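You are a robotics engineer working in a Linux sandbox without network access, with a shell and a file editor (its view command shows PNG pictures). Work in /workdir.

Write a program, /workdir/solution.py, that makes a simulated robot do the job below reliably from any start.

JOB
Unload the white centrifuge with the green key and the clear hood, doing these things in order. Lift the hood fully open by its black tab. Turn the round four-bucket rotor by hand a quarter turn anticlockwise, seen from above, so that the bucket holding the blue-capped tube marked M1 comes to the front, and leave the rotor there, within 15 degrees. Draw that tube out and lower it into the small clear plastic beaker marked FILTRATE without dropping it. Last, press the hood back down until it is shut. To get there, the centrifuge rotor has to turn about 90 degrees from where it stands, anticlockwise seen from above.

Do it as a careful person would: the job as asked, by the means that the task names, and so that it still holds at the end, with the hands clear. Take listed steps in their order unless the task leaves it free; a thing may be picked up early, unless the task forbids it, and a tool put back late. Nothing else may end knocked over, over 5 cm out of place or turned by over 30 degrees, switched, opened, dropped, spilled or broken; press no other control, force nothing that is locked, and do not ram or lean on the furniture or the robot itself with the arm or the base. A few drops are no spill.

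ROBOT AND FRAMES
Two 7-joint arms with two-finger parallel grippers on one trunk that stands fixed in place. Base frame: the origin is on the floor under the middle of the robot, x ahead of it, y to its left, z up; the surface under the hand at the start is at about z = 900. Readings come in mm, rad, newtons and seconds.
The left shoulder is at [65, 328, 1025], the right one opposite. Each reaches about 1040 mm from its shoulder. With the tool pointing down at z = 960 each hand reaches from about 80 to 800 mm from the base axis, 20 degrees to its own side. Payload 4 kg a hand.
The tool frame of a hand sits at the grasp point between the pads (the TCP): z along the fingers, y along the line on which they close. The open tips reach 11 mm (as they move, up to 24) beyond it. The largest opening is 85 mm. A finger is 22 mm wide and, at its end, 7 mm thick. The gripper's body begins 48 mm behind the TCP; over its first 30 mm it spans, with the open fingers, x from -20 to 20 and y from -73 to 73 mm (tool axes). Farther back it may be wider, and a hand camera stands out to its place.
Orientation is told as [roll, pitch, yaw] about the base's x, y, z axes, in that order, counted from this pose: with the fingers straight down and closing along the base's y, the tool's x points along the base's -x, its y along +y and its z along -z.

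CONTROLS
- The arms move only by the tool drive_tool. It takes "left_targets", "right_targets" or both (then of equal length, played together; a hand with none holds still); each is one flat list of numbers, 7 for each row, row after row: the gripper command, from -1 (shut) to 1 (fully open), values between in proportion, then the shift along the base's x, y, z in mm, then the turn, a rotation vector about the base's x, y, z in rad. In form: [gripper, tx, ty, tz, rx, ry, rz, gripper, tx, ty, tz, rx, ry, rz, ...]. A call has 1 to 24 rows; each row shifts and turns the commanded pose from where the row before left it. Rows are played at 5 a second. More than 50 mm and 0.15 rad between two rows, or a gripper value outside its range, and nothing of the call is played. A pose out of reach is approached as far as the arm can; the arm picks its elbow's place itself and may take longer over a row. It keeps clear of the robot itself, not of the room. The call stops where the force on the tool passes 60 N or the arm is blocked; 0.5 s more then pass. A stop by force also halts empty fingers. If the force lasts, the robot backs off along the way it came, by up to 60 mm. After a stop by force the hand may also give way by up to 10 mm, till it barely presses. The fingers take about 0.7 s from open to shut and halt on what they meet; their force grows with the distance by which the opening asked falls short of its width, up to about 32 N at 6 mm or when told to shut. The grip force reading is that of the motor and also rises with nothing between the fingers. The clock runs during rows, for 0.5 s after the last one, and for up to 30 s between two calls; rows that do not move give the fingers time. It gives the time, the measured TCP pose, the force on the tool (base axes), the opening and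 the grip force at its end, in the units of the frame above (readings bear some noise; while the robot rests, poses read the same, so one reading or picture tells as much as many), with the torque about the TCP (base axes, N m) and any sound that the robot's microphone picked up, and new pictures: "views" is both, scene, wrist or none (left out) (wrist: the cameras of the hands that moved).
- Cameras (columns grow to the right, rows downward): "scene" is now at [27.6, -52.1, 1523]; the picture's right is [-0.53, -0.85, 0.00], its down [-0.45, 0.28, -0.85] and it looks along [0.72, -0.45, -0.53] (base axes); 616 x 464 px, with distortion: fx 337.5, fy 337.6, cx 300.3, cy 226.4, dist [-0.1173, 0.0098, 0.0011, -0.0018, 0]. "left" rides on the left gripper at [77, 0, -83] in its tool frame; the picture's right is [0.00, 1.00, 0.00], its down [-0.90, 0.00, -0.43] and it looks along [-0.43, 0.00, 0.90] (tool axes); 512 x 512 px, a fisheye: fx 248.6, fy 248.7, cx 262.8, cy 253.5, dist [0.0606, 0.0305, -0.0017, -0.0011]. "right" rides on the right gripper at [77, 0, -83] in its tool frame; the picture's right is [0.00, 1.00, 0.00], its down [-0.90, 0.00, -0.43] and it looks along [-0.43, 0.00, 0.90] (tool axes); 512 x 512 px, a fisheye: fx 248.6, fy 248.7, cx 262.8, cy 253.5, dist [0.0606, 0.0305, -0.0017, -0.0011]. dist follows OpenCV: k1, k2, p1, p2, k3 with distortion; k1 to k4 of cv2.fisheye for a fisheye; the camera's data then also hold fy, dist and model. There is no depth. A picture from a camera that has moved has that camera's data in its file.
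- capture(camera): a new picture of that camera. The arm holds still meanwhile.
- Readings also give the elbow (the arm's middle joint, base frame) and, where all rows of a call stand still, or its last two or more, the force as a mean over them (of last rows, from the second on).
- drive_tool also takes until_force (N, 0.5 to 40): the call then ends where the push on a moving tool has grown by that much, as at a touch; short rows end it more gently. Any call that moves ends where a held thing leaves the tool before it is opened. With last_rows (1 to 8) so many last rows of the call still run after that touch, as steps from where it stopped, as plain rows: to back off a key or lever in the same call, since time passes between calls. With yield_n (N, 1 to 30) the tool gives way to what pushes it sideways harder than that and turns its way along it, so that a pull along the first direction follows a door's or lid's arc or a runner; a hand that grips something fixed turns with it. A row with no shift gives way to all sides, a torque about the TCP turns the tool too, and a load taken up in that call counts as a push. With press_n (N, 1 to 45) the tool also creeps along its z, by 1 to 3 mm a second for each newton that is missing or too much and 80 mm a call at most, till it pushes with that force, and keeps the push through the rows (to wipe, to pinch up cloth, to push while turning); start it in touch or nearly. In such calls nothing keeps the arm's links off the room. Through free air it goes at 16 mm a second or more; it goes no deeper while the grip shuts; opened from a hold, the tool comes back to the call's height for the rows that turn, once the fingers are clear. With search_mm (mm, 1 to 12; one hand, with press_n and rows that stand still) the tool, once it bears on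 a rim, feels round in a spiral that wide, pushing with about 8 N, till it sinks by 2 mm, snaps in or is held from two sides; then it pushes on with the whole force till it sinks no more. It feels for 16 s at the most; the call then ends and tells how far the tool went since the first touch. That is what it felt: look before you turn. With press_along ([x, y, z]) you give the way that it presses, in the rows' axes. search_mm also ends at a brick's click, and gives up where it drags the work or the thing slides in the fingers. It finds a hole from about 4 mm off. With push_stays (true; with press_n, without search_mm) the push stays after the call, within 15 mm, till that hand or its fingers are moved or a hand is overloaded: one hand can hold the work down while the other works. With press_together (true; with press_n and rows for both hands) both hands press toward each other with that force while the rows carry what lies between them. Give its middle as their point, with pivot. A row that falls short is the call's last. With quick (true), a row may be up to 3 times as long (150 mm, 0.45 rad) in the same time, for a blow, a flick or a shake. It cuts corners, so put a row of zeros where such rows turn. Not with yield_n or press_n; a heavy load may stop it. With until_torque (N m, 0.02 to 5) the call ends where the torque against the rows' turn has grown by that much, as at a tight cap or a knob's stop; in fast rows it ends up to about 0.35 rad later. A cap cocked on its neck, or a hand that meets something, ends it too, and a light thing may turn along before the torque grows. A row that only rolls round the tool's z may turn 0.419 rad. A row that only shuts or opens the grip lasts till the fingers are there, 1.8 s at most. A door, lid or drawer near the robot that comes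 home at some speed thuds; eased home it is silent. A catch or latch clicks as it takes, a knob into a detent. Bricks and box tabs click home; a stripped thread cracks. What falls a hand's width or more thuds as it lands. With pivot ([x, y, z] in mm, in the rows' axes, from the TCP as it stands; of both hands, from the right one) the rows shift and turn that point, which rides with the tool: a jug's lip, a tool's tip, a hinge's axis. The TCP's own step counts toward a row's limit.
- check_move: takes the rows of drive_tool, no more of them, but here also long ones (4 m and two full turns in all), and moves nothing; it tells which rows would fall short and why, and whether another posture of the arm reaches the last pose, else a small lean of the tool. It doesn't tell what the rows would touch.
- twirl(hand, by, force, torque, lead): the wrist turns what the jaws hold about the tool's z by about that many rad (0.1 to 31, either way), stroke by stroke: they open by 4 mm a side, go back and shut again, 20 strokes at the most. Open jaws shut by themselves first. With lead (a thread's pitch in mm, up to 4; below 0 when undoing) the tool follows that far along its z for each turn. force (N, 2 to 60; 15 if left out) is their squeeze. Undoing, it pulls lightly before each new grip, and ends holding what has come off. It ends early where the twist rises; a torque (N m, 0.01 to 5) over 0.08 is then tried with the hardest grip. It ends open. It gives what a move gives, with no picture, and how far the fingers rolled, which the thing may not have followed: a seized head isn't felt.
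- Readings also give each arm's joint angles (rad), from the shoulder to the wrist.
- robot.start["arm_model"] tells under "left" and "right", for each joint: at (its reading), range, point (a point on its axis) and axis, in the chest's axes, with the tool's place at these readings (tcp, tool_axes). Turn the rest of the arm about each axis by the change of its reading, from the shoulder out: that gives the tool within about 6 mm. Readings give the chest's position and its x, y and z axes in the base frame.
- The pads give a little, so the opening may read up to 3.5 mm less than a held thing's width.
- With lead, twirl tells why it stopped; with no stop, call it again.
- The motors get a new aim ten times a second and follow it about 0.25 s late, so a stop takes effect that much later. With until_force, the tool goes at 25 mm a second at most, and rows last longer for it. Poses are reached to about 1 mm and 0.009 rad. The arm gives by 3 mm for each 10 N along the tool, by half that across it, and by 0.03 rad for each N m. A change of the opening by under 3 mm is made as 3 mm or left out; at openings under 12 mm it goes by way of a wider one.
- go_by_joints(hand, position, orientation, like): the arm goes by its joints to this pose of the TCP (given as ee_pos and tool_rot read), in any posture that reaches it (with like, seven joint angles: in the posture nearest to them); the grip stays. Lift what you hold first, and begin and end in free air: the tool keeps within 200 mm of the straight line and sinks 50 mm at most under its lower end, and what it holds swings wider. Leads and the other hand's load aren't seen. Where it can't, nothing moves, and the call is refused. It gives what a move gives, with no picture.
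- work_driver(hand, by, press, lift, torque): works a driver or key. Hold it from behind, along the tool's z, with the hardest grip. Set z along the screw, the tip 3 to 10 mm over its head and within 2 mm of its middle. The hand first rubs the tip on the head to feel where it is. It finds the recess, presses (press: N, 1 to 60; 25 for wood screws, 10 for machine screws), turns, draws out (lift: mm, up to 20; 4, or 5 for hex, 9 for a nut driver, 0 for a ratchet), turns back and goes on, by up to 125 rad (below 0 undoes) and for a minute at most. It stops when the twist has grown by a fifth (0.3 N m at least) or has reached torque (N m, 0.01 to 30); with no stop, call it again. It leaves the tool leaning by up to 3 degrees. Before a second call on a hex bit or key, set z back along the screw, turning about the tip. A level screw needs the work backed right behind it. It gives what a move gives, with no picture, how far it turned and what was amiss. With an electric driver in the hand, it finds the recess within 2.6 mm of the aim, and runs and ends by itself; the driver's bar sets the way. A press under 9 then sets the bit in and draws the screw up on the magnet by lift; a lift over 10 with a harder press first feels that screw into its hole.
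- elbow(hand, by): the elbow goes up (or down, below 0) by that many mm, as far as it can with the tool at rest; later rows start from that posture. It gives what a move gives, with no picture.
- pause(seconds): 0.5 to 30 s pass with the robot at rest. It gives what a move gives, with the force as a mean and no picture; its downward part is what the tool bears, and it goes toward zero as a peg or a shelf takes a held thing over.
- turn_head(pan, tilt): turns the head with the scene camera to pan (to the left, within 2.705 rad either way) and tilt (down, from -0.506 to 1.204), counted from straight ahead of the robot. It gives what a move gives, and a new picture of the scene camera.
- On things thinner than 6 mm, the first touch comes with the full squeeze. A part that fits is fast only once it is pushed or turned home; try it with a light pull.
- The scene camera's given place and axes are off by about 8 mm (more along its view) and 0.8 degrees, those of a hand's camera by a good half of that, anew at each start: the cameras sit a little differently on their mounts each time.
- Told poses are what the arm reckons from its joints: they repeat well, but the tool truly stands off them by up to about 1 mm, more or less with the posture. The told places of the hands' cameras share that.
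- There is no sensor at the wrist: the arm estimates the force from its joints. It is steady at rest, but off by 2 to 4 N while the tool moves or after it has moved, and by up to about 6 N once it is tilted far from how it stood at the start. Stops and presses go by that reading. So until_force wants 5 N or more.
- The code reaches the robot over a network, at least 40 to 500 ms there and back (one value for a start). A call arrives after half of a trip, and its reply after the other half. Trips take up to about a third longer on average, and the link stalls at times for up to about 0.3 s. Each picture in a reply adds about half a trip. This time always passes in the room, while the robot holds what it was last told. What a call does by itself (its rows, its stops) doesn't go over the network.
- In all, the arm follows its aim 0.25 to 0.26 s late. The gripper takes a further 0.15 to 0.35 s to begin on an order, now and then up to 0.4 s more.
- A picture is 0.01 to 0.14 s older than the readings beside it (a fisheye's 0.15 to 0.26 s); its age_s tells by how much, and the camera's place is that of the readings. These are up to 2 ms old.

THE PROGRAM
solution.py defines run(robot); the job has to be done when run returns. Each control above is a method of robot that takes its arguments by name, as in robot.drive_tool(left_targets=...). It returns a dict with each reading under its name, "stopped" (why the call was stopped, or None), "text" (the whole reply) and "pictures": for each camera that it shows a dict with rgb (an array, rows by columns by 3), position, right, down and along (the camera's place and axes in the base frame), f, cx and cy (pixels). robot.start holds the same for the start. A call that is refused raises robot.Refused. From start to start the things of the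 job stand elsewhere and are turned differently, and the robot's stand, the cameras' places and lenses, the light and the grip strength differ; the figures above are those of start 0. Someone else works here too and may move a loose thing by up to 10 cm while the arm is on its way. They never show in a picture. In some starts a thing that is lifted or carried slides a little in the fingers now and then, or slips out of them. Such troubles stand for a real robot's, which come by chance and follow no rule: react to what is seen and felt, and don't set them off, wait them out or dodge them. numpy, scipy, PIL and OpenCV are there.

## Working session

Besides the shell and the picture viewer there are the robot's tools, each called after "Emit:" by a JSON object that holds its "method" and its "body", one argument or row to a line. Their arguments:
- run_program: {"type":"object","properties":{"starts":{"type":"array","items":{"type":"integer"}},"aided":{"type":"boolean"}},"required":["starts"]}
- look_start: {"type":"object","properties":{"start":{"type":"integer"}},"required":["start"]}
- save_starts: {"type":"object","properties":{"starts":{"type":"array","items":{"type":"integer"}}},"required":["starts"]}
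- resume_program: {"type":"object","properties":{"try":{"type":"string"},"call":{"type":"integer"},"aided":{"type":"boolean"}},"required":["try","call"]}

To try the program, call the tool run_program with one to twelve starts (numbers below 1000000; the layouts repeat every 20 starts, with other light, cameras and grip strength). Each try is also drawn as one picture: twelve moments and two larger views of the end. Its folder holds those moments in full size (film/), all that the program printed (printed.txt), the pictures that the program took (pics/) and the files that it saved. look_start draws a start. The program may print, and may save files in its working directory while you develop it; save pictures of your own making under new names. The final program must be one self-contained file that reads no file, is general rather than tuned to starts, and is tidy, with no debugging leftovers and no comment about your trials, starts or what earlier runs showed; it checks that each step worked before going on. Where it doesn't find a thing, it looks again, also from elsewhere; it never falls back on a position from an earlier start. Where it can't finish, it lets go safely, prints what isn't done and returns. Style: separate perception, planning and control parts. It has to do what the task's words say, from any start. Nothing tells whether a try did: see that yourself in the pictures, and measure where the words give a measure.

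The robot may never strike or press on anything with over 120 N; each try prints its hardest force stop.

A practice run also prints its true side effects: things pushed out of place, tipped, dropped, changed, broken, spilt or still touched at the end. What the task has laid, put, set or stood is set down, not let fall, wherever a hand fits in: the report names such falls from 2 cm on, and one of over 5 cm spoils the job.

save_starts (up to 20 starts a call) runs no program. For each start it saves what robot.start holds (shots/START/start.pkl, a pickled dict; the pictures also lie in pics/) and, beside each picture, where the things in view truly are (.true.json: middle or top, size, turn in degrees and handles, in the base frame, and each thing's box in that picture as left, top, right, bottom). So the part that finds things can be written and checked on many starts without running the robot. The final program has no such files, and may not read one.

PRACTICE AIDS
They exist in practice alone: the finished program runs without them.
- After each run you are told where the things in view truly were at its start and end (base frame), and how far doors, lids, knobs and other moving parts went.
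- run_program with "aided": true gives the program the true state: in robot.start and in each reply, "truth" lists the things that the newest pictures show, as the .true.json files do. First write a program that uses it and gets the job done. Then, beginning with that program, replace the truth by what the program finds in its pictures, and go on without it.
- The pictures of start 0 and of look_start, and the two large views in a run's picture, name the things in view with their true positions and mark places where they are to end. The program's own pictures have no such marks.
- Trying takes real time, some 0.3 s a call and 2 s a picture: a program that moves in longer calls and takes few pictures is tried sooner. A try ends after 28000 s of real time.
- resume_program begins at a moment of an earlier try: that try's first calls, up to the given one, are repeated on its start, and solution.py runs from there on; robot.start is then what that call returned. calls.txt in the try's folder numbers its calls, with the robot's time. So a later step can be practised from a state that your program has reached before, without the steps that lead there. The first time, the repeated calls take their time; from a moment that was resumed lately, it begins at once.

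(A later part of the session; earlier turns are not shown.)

```bash
cd /workdir/dev; cat parts/2_perception.py
```

```text
# =====================================================================================
# Perception
# =====================================================================================

# Points on visible contours, each with the contour's direction. A thin bright line is a
# ridge; any other contour is an edge that has its brighter side to the left.
Outline = namedtuple("Outline", "points directions is_ridge")
Fit = namedtuple("Fit", "values support")

PANEL_FRAME = Pose(np.array([-146.3, 0.0, 57.0]), turn("y", -33.5))
PANEL = ((-40.7, -111.8), (37.0, 111.8))
DISPLAY = ((-12.0, -10.1), (14.5, 90.8))
KEY, KEY_WIDTH = np.array([-143.3, -60.0, 63.0]), 20.0
RING_RADIUS, RING_HEIGHT = 17.9, 139.0  # the middle of a bucket's bright rim
BEAKER_RADIUS = 27.8
GREEN, BLUE = 1, 2
MOUNT_SPREAD = np.array([3.0, 3.0, 7.0, 0.35, 0.35, 0.35])


def unit(vectors):
    return vectors / np.linalg.norm(vectors, axis=-1, keepdims=True)


def square_to(vectors):
    return vectors[..., ::-1] * [1.0, -1.0]


def joined(*outlines):
    return Outline(*map(np.concatenate, zip(*outlines)))


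def placed(outline, frame):
    return Outline(frame.point(outline.points), rotate(frame.axes, outline.directions), outline.is_ridge)


def circle(middle, radius, count):
    spokes = turn("z", np.arange(count) * 360.0 / count)
    return Outline(middle + radius * spokes[..., 0], spokes[..., 1], np.ones(count, bool))


def edge(start, end, step):
    count = math.ceil(np.linalg.norm(end - start) / step)
    shares = (np.arange(count)[:, None] + 0.5) / count
    return Outline(start + shares * (end - start), np.tile(unit(end - start), (count, 1)), np.zeros(count, bool))


def rectangle(low, high, bright):
    corners = np.array([(*low, 0.0), (high[0], low[1], 0.0), (*high, 0.0), (low[0], high[1], 0.0)])
    corners = corners if bright else corners[::-1]
    return joined(*(edge(start, end, 9.0) for start, end in zip(corners, np.roll(corners, -1, axis=0))))


def box_outline(box, step):
    corners = np.unique(np.stack(grid(*box.T), -1), axis=0)
    return joined(*(edge(start, end, step) for start, end in combinations(corners, 2)
                    if np.count_nonzero(start != end) == 1))


def body_outline():
    panel = joined(rectangle(*PANEL, bright=False), rectangle(*DISPLAY, bright=True))
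    return joined(placed(panel, PANEL_FRAME), circle(UP * BOWL_TOP, BOWL_RADIUS, 40))


def rotor_outline(angle):
    return joined(*(circle(bucket_point(angle + quarter, RING_HEIGHT), RING_RADIUS, 16)
                    for quarter in (0.0, 90.0, 180.0, 270.0)))


class View:
    """A picture with its camera. mount is the camera's shift and turn from its told place."""

    def __init__(self, picture, mount, finger_gap=None):
        axes = np.array([picture["right"], picture["down"], picture["along"]], float).T
        self.told = Pose(np.array(picture["position"], float), Rotation.from_matrix(axes).as_matrix())
        self.mount, self.finger_gap = mount, finger_gap
        self.focal = np.array([picture["f"], picture.get("fy", picture["f"])], float)
        self.centre = np.array([picture["cx"], picture["cy"]], float)
        self.distortion = np.array(picture.get("dist", np.zeros(5)), float)
        self.is_fisheye = picture.get("model") == "fisheye"
        self.colours = cv2.GaussianBlur(np.asarray(picture["rgb"], np.float32), (0, 0), 0.6)
        self.grey = self.colours.mean(axis=2)

    @property
    def camera(self):
        swing = Rotation.from_rotvec(np.radians(self.mount[3:])).as_matrix()
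        return self.told.carry(Pose(self.mount[:3], swing))

    def project(self, points):
        local = self.camera.local(points)
        aside = np.linalg.norm(local[..., :2], axis=-1, keepdims=True) + 1e-9
        off_axis = np.arctan2(aside, local[..., 2:])
        if self.is_fisheye:
            angle = np.minimum(off_axis, 1.5)
            radius = angle * np.polyval([*self.distortion[::-1], 1.0], angle ** 2)
            return self.centre + self.focal * local[..., :2] / aside * radius
        k1, k2, p1, p2, k3 = self.distortion
        flat = local[..., :2] / aside * np.tan(np.minimum(off_axis, 1.0))
        square = np.sum(flat ** 2, axis=-1, keepdims=True)
        gain = np.polyval([k3, k2, k1, 1.0], square) + 2.0 * (flat @ [p2, p1])[..., None]
        return self.centre + self.focal * (flat * gain + square * [p2, p1])

    def on_level(self, pixel, height):
        """Where the pixel's ray meets the level at that height; None if it never does."""
        matrix = np.vstack([np.column_stack([np.diag(self.focal), self.centre]), UP])
        lens = cv2.fisheye if self.is_fisheye else cv2
        flat = lens.undistortPoints(np.array([[pixel]], float), matrix, self.distortion)
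        camera = self.camera
        ray = rotate(camera.axes, np.append(flat, 1.0))
        distance = (height - camera.place[2]) / ray[2]
        return camera.place + distance * ray if distance > 0.0 else None

    def shows(self, pixels):
        """Whether pixels are in the picture and, on a hand, clear of the fingers."""
        inside = np.all((pixels > 3.0) & (pixels < np.array(self.grey.shape[::-1]) - 4.0), axis=-1)
        across, down = np.moveaxis((pixels - self.centre) / self.focal, -1, 0)
        if self.finger_gap is None:
            return inside
        between = (np.abs(across) < min(0.17, self.finger_gap / 270.0)) & (down < 0.57)
        return inside & (np.hypot(across, down) < 1.1) & ((down < 0.11) | between)

    def brightness(self, pixels):
        return ndimage.map_coordinates(self.grey, [pixels[..., 1], pixels[..., 0]], order=1, mode="nearest")

    def pixel_size(self, point):
        return np.linalg.norm(point - self.told.place, axis=-1) / self.focal[0]

    def spots(self, channel, height, width):
        """The places of green or blue spots that would be about that wide at that height."""
        colours = self.colours / self.colours.mean(axis=(0, 1)) * self.grey.mean()
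        others = np.delete(colours, channel, axis=2).max(axis=2)
        vivid = (colours[..., channel] - others) / (colours[..., channel] + 25.0) > 0.13
        _, _, stats, middles = cv2.connectedComponentsWithStats(vivid.astype(np.uint8))
        places = []
        for area, middle in zip(stats[1:, cv2.CC_STAT_AREA], middles[1:]):
            place = self.on_level(middle, height) if area > 4 else None
            if place is not None and 0.45 < 1.13 * area ** 0.5 * self.pixel_size(place) / width < 1.6:
                places.append(place)
        return places

    def across(self, outline):
        """The outline's pixels, and its normals in the picture."""
        pixels = self.project(outline.points)
        return pixels, square_to(unit(self.project(outline.points + outline.directions) - pixels))

    def edge_strength(self, outline):
        """How much more the brightness changes across the outline than along it; what is in sight."""
        pixels, normals = self.across(outline)
        changes = []
        for step in (normals, square_to(normals)):
            ahead, behind = self.brightness(pixels + step), self.brightness(pixels - step)
            changes.append(np.tanh(20.0 * np.abs(ahead - behind) / (ahead + behind + 30.0)))
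        return changes[0] - changes[1], self.shows(pixels)

    def trace(self, outline, reach):
        """Looks across the outline, reach pixels to each side, for its contours.

        Gives the pixels found, the normals there, the contrasts, and which points are in sight.
        """
        pixels, normals = self.across(outline)
        offsets = np.arange(-reach - 2.5, reach + 2.6, 0.5)
        profile = self.brightness(pixels[..., None, :] + offsets[:, None] * normals[..., None, :])
        flanks = np.maximum(profile[..., :-8], profile[..., 8:])
        ridges = profile[..., 4:-4] - (profile[..., :-8] + profile[..., 8:] + 2.0 * flanks) / 4.0
        response = np.where(outline.is_ridge[..., None], ridges, profile[..., 6:-2] - profile[..., 2:-6])
        best = np.argmax(response[..., 1:-1], axis=-1)[..., None] + 1
        before, peak, after, level = (np.take_along_axis(values, best + step, -1) for values, step in
                                      ((response, -1), (response, 0), (response, 1), (profile, 4)))
        between = np.clip((after - before) / np.maximum(4.0 * peak - 2.0 * (before + after), 1e-3), -1, 1)
        found = pixels + (offsets[best + 4] + 0.5 * between) * normals
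        return found, normals, (peak / (level + 15.0))[..., 0], self.shows(pixels)


def clearness(contrast):
    """From 0 for mere grain to 1 for a clear contour."""
    return np.clip((contrast - 0.05) / 0.1, 0.0, 1.0)


def fit_outline(views, outline_at, guess, spread, reaches, free_mount=False):
    """Adjusts the values that place an outline, and if asked the camera's mount, to the views.

    The support is the share of the outline in sight that lies on clear contours in the end.
    """
    count = len(guess)
    if free_mount:
        guess, spread = np.append(guess, np.zeros(6)), np.append(spread, MOUNT_SPREAD)

    def outline_with(steps):
        values = guess + steps * spread
        if free_mount:
            for view in views:
                view.mount = values[count:]
        return outline_at(values[:count])

    def misfit(steps, traces):
        points = outline_with(steps).points
        errors = np.concatenate([
            np.sum((view.project(points) - found) * normals, axis=-1) * clearness(contrast) * in_sight
            for view, (found, normals, contrast, in_sight) in zip(views, traces)])
        return np.append(np.arctan(errors / 0.7), steps)

    steps = np.zeros(len(guess))
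    for reach in reaches:
        outline = outline_with(steps)
        traces = [view.trace(outline, reach) for view in views]
        steps = optimize.least_squares(misfit, steps, args=(traces,), max_nfev=12, ftol=1e-4).x
    outline = outline_with(steps)
    traces = [view.trace(outline, 0.5) for view in views]
    clear = np.concatenate([clearness(contrast)[in_sight] for _, _, contrast, in_sight in traces])
    return Fit((guess + steps * spread)[:count], clear.sum() / max(len(clear), 0.4 * len(outline.points)))


def centrifuge_fit(views, guess, spread, reaches, rotor_angle=None, free_mount=False):
    """Fits the centrifuge's x, y, z and heading, and the rotor's angle if a guess is given."""
    body = body_outline()

    def outline_at(values):
        outline = body if rotor_angle is None else joined(body, rotor_outline(values[4]))
        return placed(outline, upright_frame(values[:3], values[3]))

    fit = fit_outline(views, outline_at, np.array([*guess.place, guess.heading, rotor_angle or 0.0]),
                      np.array([*spread, 10.0]), reaches, free_mount)
    return upright_frame(fit.values[:3], fit.values[3]), fit.values[4], fit.support


def spot_centrifuge(views):
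    """The centrifuge's rough frame, from a green key with the panel and the bowl around it."""
    body, axes = body_outline(), turn("z", np.arange(0.0, 360.0, 1.5))
    best, best_score = None, 0.4
    for view in views:
        for key in view.spots(GREEN, BENCH_HEIGHT + KEY[2], KEY_WIDTH)[:12]:
            frames = Pose(key - rotate(axes, KEY), axes)
            _, _, contrast, in_sight = view.trace(placed(body, frames.pick(np.s_[:, None])), 1.5)
            guess = frames.pick(np.argmax(np.sum(clearness(contrast) * in_sight, axis=1)))
            frame, _, _ = centrifuge_fit([view], guess, (10.0, 10.0, 2.0, 4.0), (4.0, 2.0, 1.0))
            _, _, contrast, in_sight = view.trace(placed(body, frame), 0.5)
            score = np.mean(clearness(contrast) * in_sight)
            if score > best_score:
                best, best_score = frame, score
    return best


def tube_bearing(view, centrifuge):
    """The rough bearing of the blue cap in the rotor, or None."""
    cap_height = centrifuge.place[2] + TUBE_SEAT + TUBE_LENGTH - 5.0
    for cap in map(centrifuge.local, view.spots(BLUE, cap_height, CAP_WIDTH)):
        if abs(np.linalg.norm(cap[:2]) - BUCKET_ORBIT) < 12.0:
            return float(bearing(cap))
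    return None


def survey_centrifuge(views, rough):
    """The centrifuge's exact frame and the hand camera's mount, from views of several sides."""
    rough, _, _ = centrifuge_fit(views, rough, (8.0, 8.0, 2.0, 3.0), (9.0, 5.0, 3.0), None, True)
    angles = [angle for angle in (tube_bearing(view, rough) for view in views) if angle is not None]
    level = upright_frame([*rough.place[:2], BENCH_HEIGHT], rough.heading)
    frame, _, support = centrifuge_fit(views, level, (8.0, 8.0, 2.0, 3.0), (6.0, 3.0, 1.5, 1.5),
                                       angles[0] if angles else None, True)
    return frame if support > 0.6 else None


def track_centrifuge(view, last):
    """The centrifuge's frame in a new view: where it last was, or else wherever it is seen."""
    frame, _, support = centrifuge_fit([view], last, (1.5, 1.5, 0.3, 0.4), (3.0, 2.0, 1.0))
    if support > 0.6:
        return frame
    rough = spot_centrifuge([view])
    if rough is None:
        return None
    level = upright_frame([*rough.place[:2], last.place[2]], rough.heading)
    frame, _, support = centrifuge_fit([view], level, (8.0, 8.0, 0.3, 3.0), (4.0, 2.0, 1.0))
    return frame if support > 0.6 else None


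def rotor_bearing(view, centrifuge, guess):
    """The exact bearing of the bucket that stands near the guess."""
    _, angle, _ = centrifuge_fit([view], centrifuge, (0.5, 0.5, 0.3, 0.2), (9.0, 5.0, 2.0, 1.0), guess)
    return float(angle)


def edge_scores(views, outline, frames):
    """For each of the frames, how well the outline lies on edges of either kind."""
    outlines = placed(outline, frames.pick(np.s_[:, None]))
    strength, in_sight = np.concatenate([view.edge_strength(outlines) for view in views], axis=-1)
    return np.sum(strength * in_sight, axis=1) / np.maximum(in_sight.sum(axis=1), 0.4 * len(outline.points))


def hood_fit(views, centrifuge):
    """The hood's angle from its edges and its tab's. The support is its lead over any other angle."""
    angles = np.arange(-2.0, HOOD_TRAVEL + 2.0, 0.4)
    outline = joined(box_outline(HOOD_BOX, 4.0), box_outline(TAB_BOX, 2.0))
    scores = edge_scores(views, outline, hood_frame(centrifuge, angles))
    best = float(angles[np.argmax(scores)])
    return Fit(max(best, 0.0), scores.max() - scores[np.abs(angles - best) > 4.0].max())


def beaker_candidates(view, middle, reach):
    """Places on the bench, best first, over which the view shows a ring like the beaker's rim."""
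    step = max(view.pixel_size(middle) * 0.6, 1.0)
    flank = 2.2 * view.pixel_size(middle)
    margin = math.ceil((BEAKER_RADIUS + flank) / step)
    offsets = step * np.arange(-math.ceil(reach / step) - margin, math.ceil(reach / step) + margin + 1)
    places = middle + np.stack(np.meshgrid(offsets, offsets, [0.0], indexing="ij"), -1)[:, :, 0]
    pixels = view.project(places + UP * BEAKER_HEIGHT)
    top_view = np.where(view.shows(pixels), view.brightness(pixels), np.nan).astype(np.float32)
    inner = len(offsets) - 2 * margin

    def moved(shift):
        row, column = margin + np.round(shift[:2] / step).astype(int)
        return top_view[row:row + inner, column:column + inner]

    spokes, scores = turn("z", np.arange(0.0, 360.0, 10.0))[..., 0], 0.0
    for spoke in spokes:
        inside, rim, outside = (moved(spoke * (BEAKER_RADIUS + each)) for each in (-flank, 0.0, flank))
        contrast = (rim - np.maximum(inside, outside)) / (rim + 15.0)
        scores = scores + np.nan_to_num(clearness(contrast) + 0.1 * contrast) / len(spokes)
    peaks = np.argwhere((scores == ndimage.maximum_filter(scores, margin)) & (scores > 0.3))
    peaks = sorted(map(tuple, peaks), key=lambda peak: -scores[peak])[:6]
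    return [(float(scores[peak]), places[margin:, margin:][peak]) for peak in peaks]


def beaker_fit(views, guess):
    """The beaker's place near the guess and the support for it.

    With two or more views the rim's height and radius are measured too, and have to be right.
    """
    looseness = 0.02 if len(views) == 1 else 1.0
    expected = np.append(guess + UP * BEAKER_HEIGHT, BEAKER_RADIUS)
    fit = fit_outline(views, lambda values: circle(values[:3], values[3], 48), expected,
                      np.array([6.0, 6.0, 12.0 * looseness, 3.0 * looseness]), (5.0, 3.0, 1.5))
    right_size = np.all(np.abs(fit.values - expected)[2:] < [9.0, 2.5])
    return np.append(fit.values[:2], guess[2]), fit.support * right_size


def spot_beaker(view, middle, reach):
    """The place of the beaker within reach of the middle, or None."""
    for _, guess in beaker_candidates(view, middle, reach):
        place, support = beaker_fit([view], guess)
        if support > 0.7:
            return place
    return None


def standing_caps(view, bench):
    """The places on the bench where tubes stand, in the rack or in the beaker."""
    height = BEAKER_FLOOR + TUBE_LENGTH - CAP_LENGTH / 2.0
    return [cap - UP * height for cap in view.spots(BLUE, bench + height, CAP_WIDTH)]


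def cap_in_beaker(view, beaker):
    return any(np.linalg.norm(foot - beaker) < BEAKER_RADIUS for foot in standing_caps(view, beaker[2]))


def spot_lying_tube(views, bench):
    """The frame of a tube that lies on the bench, or None. Its z runs from its foot, its x down.

    Only a cap that lies low is seen at the same place of that level in both views.
    """
    body = box_outline(np.array([[0.0, -TUBE_WIDTH / 2.0, 0.0],
                                 [0.0, TUBE_WIDTH / 2.0, TUBE_LENGTH - CAP_LENGTH]]), 2.0)
    axes = turn("z", np.arange(0.0, 360.0, 2.0)) @ turn("y", 90.0)
    for one, other in product(*(view.spots(BLUE, bench + CAP_WIDTH / 2.0, 23.0) for view in views)):
        if np.linalg.norm(one - other) < 8.0:
            frames = Pose((one + other) / 2.0 - rotate(axes, UP * (TUBE_LENGTH - CAP_LENGTH / 2.0)), axes)
            scores = edge_scores(views, body, frames)
            if scores.max() > 0.25:
                return frames.pick(np.argmax(scores))
    return None


class Eyes:
    """Takes pictures, and keeps what has been learnt about the cameras' mounts."""

    def __init__(self, robot, arms):
        self.robot, self.arms = robot, arms
        self.mounts = {}

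    def view(self, camera, picture):
        finger_gap = self.arms[camera].gap if camera in self.arms else None
        return View(picture, self.mounts.get(camera, np.zeros(6)), finger_gap)

    def first_views(self):
        return [self.view(camera, picture) for camera, picture in self.robot.start["pictures"].items()]

    def look(self, camera):
        return self.view(camera, self.robot.capture(camera=camera)["pictures"][camera])
```

```bash
cd /workdir/dev; cat parts/3_*.py
```

```text
# =====================================================================================
# Planning
# =====================================================================================

Pinch = namedtuple("Pinch", "from_wall depth offset")
LOW_PINCH = Pinch(15.5, 8.0, 0.0)  # lets the fingers swivel past the hood's front wall
HIGH_PINCH = Pinch(18.5, 11.5, 3.0)  # lets the hand lie flat over the raised front wall
REGRIP_ANGLE = 55.0
HAND_BULGES = (([77.0, 0.0, -88.0], 28.0), ([60.0, 0.0, -165.0], 50.0),
               ([0.0, 50.0, -50.0], 18.0), ([0.0, -50.0, -50.0], 18.0))
CAP_DEPTH = 14.5  # how far the pads reach down over the tube's cap
CARRY_HEIGHT = 165.0  # of the tube's foot over the bench


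def excess(value, limit, scale):
    return (np.maximum(value - limit, 0.0) / scale) ** 2


def hand_axes(azimuth, tilt):
    """Fingers leaning from straight down toward the azimuth, closing level, camera on top."""
    return turn("z", azimuth) @ turn("y", -np.asarray(tilt)) @ FINGERS_DOWN @ turn("z", 180.0)


def pose_with(hand_point, place, axes):
    """The hand's pose that brings one of its points to the place."""
    return Pose(np.asarray(place, float) - rotate(axes, hand_point), axes)


def corner_pose(place, azimuth, tilt):
    """The hand's pose that brings the lowest corners of the pads to either side of the place."""
    return pose_with([-FINGER_HALF_WIDTH, 0.0, FINGERTIP], place, hand_axes(azimuth, tilt))


def tube_pose(foot, azimuth, tilt):
    """The hand's pose that holds the upright tube by its cap, with its foot at the place."""
    return pose_with([-5.0, 0.0, FINGERTIP], foot + UP * (TUBE_LENGTH - CAP_DEPTH), hand_axes(azimuth, tilt))


def carry_view(beaker, azimuth, tilt):
    """A pose short of the beaker, from which the camera sees it past the carried tube."""
    return tube_pose(beaker + rotate(turn("z", azimuth), [-95.0, 0.0, 125.0]), azimuth, tilt)


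def easiest(cost, what):
    if not np.isfinite(cost).any():
        raise OutOfReach(f"{what} is out of reach")
    return int(np.argmin(cost))


class ArmModel:
    """The arm with its elbow straight up, solved in closed form."""

    def __init__(self, start, side):
        model = start["arm_model"][side]
        points, axes = np.array(model["point"]), np.array(model["axis"])
        self.shoulder = np.array(start["chest position"]) + [*points[0, :2], points[1, 2]]
        self.upper = np.linalg.norm(points[3] - points[1])
        self.lower = np.linalg.norm(points[5] - points[3])
        self.hand = np.linalg.norm(model["tcp"] - points[5])
        self.full_reach = self.upper + self.lower - 4.0
        self.pan_sense = np.sign(axes[0, 2])
        self.roll_sense = np.sign(axes[6] @ model["tool_axes"][2])

    def wrist(self, pose):
        return pose.point([0.0, 0.0, -self.hand]) - self.shoulder

    def stretch(self, pose):
        return np.linalg.norm(self.wrist(pose), axis=-1)

    def joints(self, pose):
        wrist, span = self.wrist(pose), self.stretch(pose)
        pan = bearing(wrist)
        bend = np.arccos(np.clip((span ** 2 - self.upper ** 2 - self.lower ** 2)
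                                 / (2 * self.upper * self.lower), -1.0, 1.0))
        lean = np.arccos(wrist[..., 2] / span) - np.arctan2(
            self.lower * np.sin(bend), self.upper + self.lower * np.cos(bend))
        rest = turn("y", -np.degrees(lean + bend)) @ turn("z", -pan) @ pose.axes * [-1, -1, 1]
        return np.stack([self.pan_sense * np.radians(pan), lean, 0.0 * lean, bend,
                         self.roll_sense * np.arctan2(rest[..., 1, 2], rest[..., 0, 2]),
                         np.arccos(np.clip(rest[..., 2, 2], -1.0, 1.0)),
                         self.roll_sense * np.arctan2(rest[..., 2, 1], -rest[..., 2, 0])], -1)

    def strain(self, pose):
        """Grows as the arm nears a joint's end or a singular posture; infinite out of reach."""
        span, joints = self.stretch(pose), np.abs(self.joints(pose))
        aside = np.linalg.norm(self.wrist(pose)[..., :2], axis=-1)
        cost = (excess(span, self.full_reach - 70.0, 35.0) + excess(-span, -330.0, 25.0)
                + excess(-aside, -200.0, 50.0) + excess(joints[..., 4], 1.2, 0.5)
                + excess(-joints[..., 5], -0.6, 0.25) + excess(joints[..., 5], 1.6, 0.15)
                + excess(joints[..., 6], 1.9, 0.3))
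        return np.where(span < self.full_reach, cost, np.inf)


def lookout_pose(arm_model, azimuth):
    """A high pose near the shoulder, with the camera looking out over the bench."""
    eye = arm_model.shoulder + rotate(turn("z", azimuth), [420.0, 0.0, 380.0])
    return pose_with(CAMERA_ON_HAND, eye, hand_axes(azimuth, 55.0))


def stand_aside(arm_model, pose):
    """A hand's pose, raised and swung outward round its shoulder."""
    swing = turn("z", 50.0 * np.sign(arm_model.shoulder[1]))
    return Pose(arm_model.shoulder + rotate(swing, pose.place - arm_model.shoulder) + UP * 80.0,
                swing @ pose.axes)


class Planner:
    """Chooses the hand's poses at the centrifuge and at the beaker for one arm."""

    def __init__(self, arm_model, centrifuge):
        self.arm = arm_model
        self.centrifuge = centrifuge

    def crowding(self, pose, hood_angle):
        """Grows as the hand's camera or knuckles come near the hood."""
        hood, cost = hood_frame(self.centrifuge, hood_angle), 0.0
        for middle, radius in HAND_BULGES:
            inside = hood.local(pose.point(middle))
            gap = np.linalg.norm(inside - np.clip(inside, *HOOD_BOX), axis=-1) - radius
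            cost = cost + np.where(gap > 3.0, excess(-gap, -30.0, 10.0), np.inf)
        return cost

    def camera_pose(self, eye, azimuths, tilts, what):
        """The easiest of these ways to hold the camera at a place in the centrifuge's frame."""
        azimuth, tilt = grid(azimuths, tilts)
        poses = self.centrifuge.carry(pose_with(CAMERA_ON_HAND, eye, hand_axes(azimuth, tilt)))
        cost = (self.arm.strain(poses) + ((tilt - np.mean(tilts)) / 20.0) ** 2
                + ((azimuth - np.mean(azimuths)) / 15.0) ** 2)
        return poses.pick(easiest(cost, what))

    def survey_pose(self, azimuth, height):
        """A view of the panel and the rotor from one side of the front."""
        eye = rotate(turn("z", azimuth), [-150.0, 0.0, height]) + [-85.0, 0.0, 0.0]
        return self.camera_pose(eye, azimuth + np.arange(-10, 11, 5), np.arange(26, 51, 4),
                                "the view of the centrifuge")

    def front_view(self):
        return self.survey_pose(0.0, 380.0)

    def side_views(self):
        return [self.survey_pose(azimuth, 360.0) for azimuth in (35.0, -35.0)]

    def hood_view(self):
        return self.camera_pose([-110.0, 0.0, 450.0], np.arange(-10, 11, 5), np.arange(45, 76, 5),
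                                "the view of the hood")

    def bench_view(self, place):
        """A view down on a place on the bench."""
        eye = self.centrifuge.local(place) * [1.0, 1.0, 0.0] + [-40.0, 0.0, 370.0]
        return self.camera_pose(eye, np.arange(-90, 91, 15), np.arange(15, 51, 5),
                                "the view of the bench")

    def is_bare_bench(self, place):
        """Whether a place is clear of the centrifuge's body."""
        back, left, _ = self.centrifuge.local(place)
        return back < -200.0 or abs(left) > 135.0

    def bench_sweep(self):
        """Places around the centrifuge's front to look for things on the bench."""
        places = [(-320.0, 0.0), (-300.0, -280.0), (-300.0, 280.0), (-300.0, -520.0), (-300.0, 520.0)]
        return [self.centrifuge.point([*place, 0.0]) for place in places]

    def tab_pose(self, angle, pinch):
        """The hand pinching the tab by its edges, or None where that is out of reach.

        The tab swivels between the pads, so the hand need not turn along with the hood.
        With the arm stretched, the hand flattens and swings round toward the shoulder.
        """
        usual = np.interp(angle, [0.0, HOOD_TRAVEL], [48.0, 24.0])
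        most_swing = np.interp(angle, [REGRIP_ANGLE, 75.0], [0.0, 12.0])
        pitch, swing = grid(np.linspace(max(angle - 85.0, -15.0), usual, 120),
                            np.linspace(-most_swing, most_swing, 25))
        axes = turn("x", swing) @ hand_axes(0.0, 90.0 - pitch + angle)
        place = [TAB_BOX[1, 0] - pinch.from_wall, 0.0, TAB_BOX[:, 2].mean()]
        poses = hood_frame(self.centrifuge, angle).carry(
            pose_with([-pinch.offset, 0.0, FINGERTIP - pinch.depth], place, axes))
        span = self.arm.stretch(poses)
        cost = (((pitch - usual) / 20.0) ** 2 + (swing / 6.0) ** 2
                + excess(span, self.arm.full_reach - 60.0, 20.0))
        cost[span > self.arm.full_reach] = np.inf
        return poses.pick(np.argmin(cost)) if np.isfinite(cost).any() else None

    def tab_reach(self):
        """The widest angle of the hood at which the hand can hold the tab."""
        for angle in np.arange(HOOD_TRAVEL + 2.0, REGRIP_ANGLE, -0.5):
            if self.tab_pose(angle, HIGH_PINCH) is not None:
                return angle
        raise OutOfReach("the raised tab is out of reach")

    def tab_angle(self, pose, pinch):
        """The hood's angle while the hand pinches the tab in that pose."""
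        held = self.centrifuge.local(pose.point([-pinch.offset, 0.0, FINGERTIP - pinch.depth]))
        shut = np.array([TAB_BOX[1, 0] - pinch.from_wall, 0.0, TAB_BOX[:, 2].mean()])
        return float(bearing((shut - HINGE)[[0, 2]]) - bearing((held - HINGE)[[0, 2]]))

    def hood_stroke(self, hood_point, hand_point, tilts, angles):
        """Gives, for any angle of the hood, the pose with the hand's point on the hood's point."""
        def pose(angle, tilt):
            place = hood_frame(self.centrifuge, angle).point(hood_point)
            return pose_with(hand_point, place, hand_axes(self.centrifuge.heading, tilt))

        cost = sum(self.arm.strain(pose(angle, tilts)) for angle in angles)
        best = tilts[easiest(cost + ((tilts - tilts.mean()) / 20.0) ** 2, "the hood")]
        return lambda angle: pose(angle, best)

    def final_push(self, angle):
        """Shut fingertips behind the raised tab, or behind the wall's edge if that is too far."""
        tilts, angles = np.arange(85.0, 101.0, 5.0), (angle, HOOD_TRAVEL + 4.0)
        tab = [TAB_BOX[:, 0].mean(), 0.0, TAB_BOX[0, 2]]
        edge = [HOOD_BOX[0, 0] + 1.5, 0.0, HOOD_BOX[0, 2]]
        try:
            return self.hood_stroke(tab, [0.0, 0.0, FINGERTIP], tilts, angles)
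        except OutOfReach:
            return self.hood_stroke(edge, [0.0, 0.0, FINGERTIP], tilts - 5.0, angles)

    def wall_pinch(self, angle):
        """Fingertips on both faces of the raised side wall that is nearer to the shoulder."""
        side = np.sign(self.centrifuge.local(self.arm.shoulder)[1]) or 1.0
        wall = [HOOD_BOX[0, 0] + 40.0, side * (HOOD_BOX[1, 1] - 1.5), HOOD_BOX[0, 2] + 10.0]
        return self.hood_stroke(wall, [0.0, 0.0, FINGERTIP - 10.0], np.arange(80.0, 101.0, 5.0),
                                (angle, REGRIP_ANGLE))

    def top_press(self):
        """Shut fingertips on the hood's top, just behind the tab."""
        top = [HOOD_BOX[0, 0] + 15.0, 0.0, HOOD_BOX[1, 2]]
        return self.hood_stroke(top, [-FINGER_HALF_WIDTH, 0.0, FINGERTIP],
                                np.arange(25.0, 51.0, 5.0), (0.0, 20.0))

    def rotor_stroke(self, start, end, hood_angle):
        """Poses that hold the bucket by its rim and turn with it from one bearing to the other."""
        middle, tilt = grid(np.arange(-40.0, 41.0, 5.0), np.arange(30.0, 59.0, 4.0))
        angles = np.linspace(start, end, 16)
        poses = [self.centrifuge.carry(corner_pose(bucket_point(angle, BUCKET_TOP - 13.0),
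                                                   middle + angle - (start + end) / 2, tilt))
                 for angle in angles]
        cost = np.max([self.arm.strain(pose) + self.crowding(pose, hood_angle) for pose in poses], 0)
        best = easiest(cost + (middle / 40.0) ** 2 + ((tilt - 42.0) / 20.0) ** 2, "the rotor")
        return [pose.pick(best) for pose in poses]

    def beaker_cost(self, beaker, azimuth, tilt):
        heading = self.centrifuge.heading + azimuth
        poses = [tube_pose(beaker + UP * height, heading, tilt) for height in (0.0, CARRY_HEIGHT)]
        poses.append(carry_view(beaker, heading, tilt))
        return np.max([self.arm.strain(pose) for pose in poses], 0) + (azimuth / 70.0) ** 2

    def beaker_azimuth(self, beaker, tilt):
        """The way that the fingers lean when they bring the tube to the beaker."""
        azimuths = np.arange(-100.0, 101.0, 5.0)
        best = easiest(self.beaker_cost(beaker, azimuths, tilt), "the beaker")
        return self.centrifuge.heading + azimuths[best]

    def cap_grasp(self, angle, hood_angle, beaker):
        """The grasp on the tube in its bucket, with a tilt that also suits the beaker."""
        azimuth, tilt = grid(np.arange(-50.0, 51.0, 5.0), np.arange(22.0, 55.0, 4.0))
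        poses = self.centrifuge.carry(tube_pose(bucket_point(angle, TUBE_SEAT), azimuth, tilt))
        cost = np.max([self.arm.strain(pose) + self.crowding(pose, hood_angle)
                       for pose in (poses, poses.shifted(UP * 35.0), poses.shifted(UP * 70.0))], 0)
        cost += [self.beaker_cost(beaker, np.arange(-100.0, 101.0, 10.0), each).min() for each in tilt]
        best = easiest(cost + (azimuth / 40.0) ** 2 + ((tilt - 26.0) / 20.0) ** 2, "the tube")
        return poses.pick(best), tilt[best]
```

```bash
cd /workdir/dev; cat parts/4_control.py
```

```text
# =====================================================================================
# Control
# =====================================================================================

Pace = namedtuple("Pace", "step swing")  # mm and rad for each row
BRISK, STEADY, GENTLE = Pace(30.0, 0.10), Pace(12.0, 0.06), Pace(4.0, 0.04)
MOST_ROWS = 24


def pose_step(start, end):
    """The shift and the rotation vector from one pose to another."""
    return end.place - start.place, Rotation.from_matrix(end.axes @ start.axes.T).as_rotvec()


def sample_path(poses, pace):
    """One pose for each row along the path, with an eased start and end."""
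    steps = [pose_step(start, end) for start, end in zip(poses, poses[1:])]
    lengths = [max(np.linalg.norm(shift) / pace.step, np.linalg.norm(swing) / pace.swing, 1e-6)
               for shift, swing in steps]
    marks = np.concatenate([[0.0], np.cumsum(lengths)])
    rows = np.arange(math.ceil(marks[-1]) + 2)
    speeds = np.minimum(np.minimum(rows + 1, rows[::-1] + 1) / 3.0, 1.0)
    samples = []
    for mark in np.cumsum(speeds) / speeds.sum() * marks[-1]:
        leg = min(np.searchsorted(marks, mark) - 1, len(steps) - 1)
        share, (shift, swing) = (mark - marks[leg]) / lengths[leg], steps[leg]
        samples.append(Pose(poses[leg].place + share * shift,
                            Rotation.from_rotvec(share * swing).as_matrix() @ poses[leg].axes))
    return samples


class Arm:
    """Drives one arm and keeps track of the pose that it was last told."""

    def __init__(self, robot, side):
        self.robot, self.side = robot, side
        self.model = ArmModel(robot.start, side)
        self.reading = robot.start
        self.home = self.aim = self.pose
        self.opening = self.gap

    def read(self, name):
        return np.array(self.reading[f"{self.side}_{name}"], float)

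    @property
    def pose(self):
        axes = Rotation.from_euler("xyz", self.read("tool_rot")).as_matrix() @ FINGERS_DOWN
        return Pose(self.read("ee_pos"), axes)

    @property
    def gap(self):
        return float(self.read("finger_gap"))

    @property
    def force(self):
        return self.read("wrist_force")

    def play(self, steps, **options):
        grip = float(np.clip(2.0 * self.opening / FULL_OPENING - 1.0, -1.0, 1.0))
        rows = [float(value) for shift, swing in steps for value in (grip, *shift, *swing)]
        self.reading = self.robot.drive_tool(**{f"{self.side}_targets": rows}, **options)
        return not self.reading["stopped"]

    def follow(self, poses, pace, guard=None):
        """Moves through the poses. False if a touch of guard newtons, or more, stopped it."""
        samples = sample_path([self.aim, *poses], pace)
        samples.append(samples[-1])
        options = {} if guard is None else {"until_force": float(guard)}
        for calls_left in range(math.ceil(len(samples) / MOST_ROWS), 0, -1):
            count = math.ceil(len(samples) / calls_left)
            batch, samples = samples[:count], samples[count:]
            steps = [pose_step(start, end) for start, end in zip([self.aim, *batch], batch)]
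            if not self.play(steps, **options):
                self.aim = self.pose
                return False
            self.aim = batch[-1]
        return True

    def is_at(self, pose):
        shift, swing = pose_step(self.pose, pose)
        return np.linalg.norm(shift) < 2.5 and np.linalg.norm(swing) < 0.04

    def travel(self, *poses, pace=BRISK):
        """Moves through free air and makes sure that the hand gets there."""
        if not self.follow(poses, pace):
            raise Blocked(f"the arm was stopped on its way: {self.reading['stopped']}")
        if not self.is_at(poses[-1]):
            self.settle()
        if not self.is_at(poses[-1]):
            self.aim = self.pose
            self.follow(poses[-1:], STEADY, guard=15.0)
        if not self.is_at(poses[-1]):
            self.aim = self.pose
            raise Blocked("the arm falls short of a pose")

    def rise_to(self, height):
        self.follow([self.aim.shifted(UP * max(height - self.aim.place[2], 0.0))], BRISK)

    def repose(self, pose, posture=None):
        """Goes to the pose by the joints, by default to an elbow-up posture. False if refused."""
        posture = self.model.joints(pose) if posture is None else posture
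        try:
            self.reading = self.robot.go_by_joints(
                hand=self.side, position=pose.place.tolist(), like=posture.tolist(),
                orientation=Rotation.from_matrix(pose.axes @ FINGERS_DOWN).as_euler("xyz").tolist())
        except self.robot.Refused:
            return False
        self.settle()
        self.aim = self.pose
        return self.is_at(pose)

    def unwind(self):
        """Takes out what the elbow and the wrist have drifted; the hand must be in free air."""
        drift = np.abs(self.read("joint angles") - self.model.joints(self.aim))
        if drift[2] > 0.6 or drift.max() > 1.2:
            self.repose(self.aim)

    def settle(self):
        self.reading = self.robot.pause(seconds=0.5)

    def set_opening(self, opening):
        self.opening = opening
        self.play([(np.zeros(3), np.zeros(3))])
        return self.gap

    def grasp(self, width):
        self.set_opening(0.0)
        return self.holds(width)

    def holds(self, width):
        return self.opening == 0.0 and abs(self.gap - width) < 4.0
```

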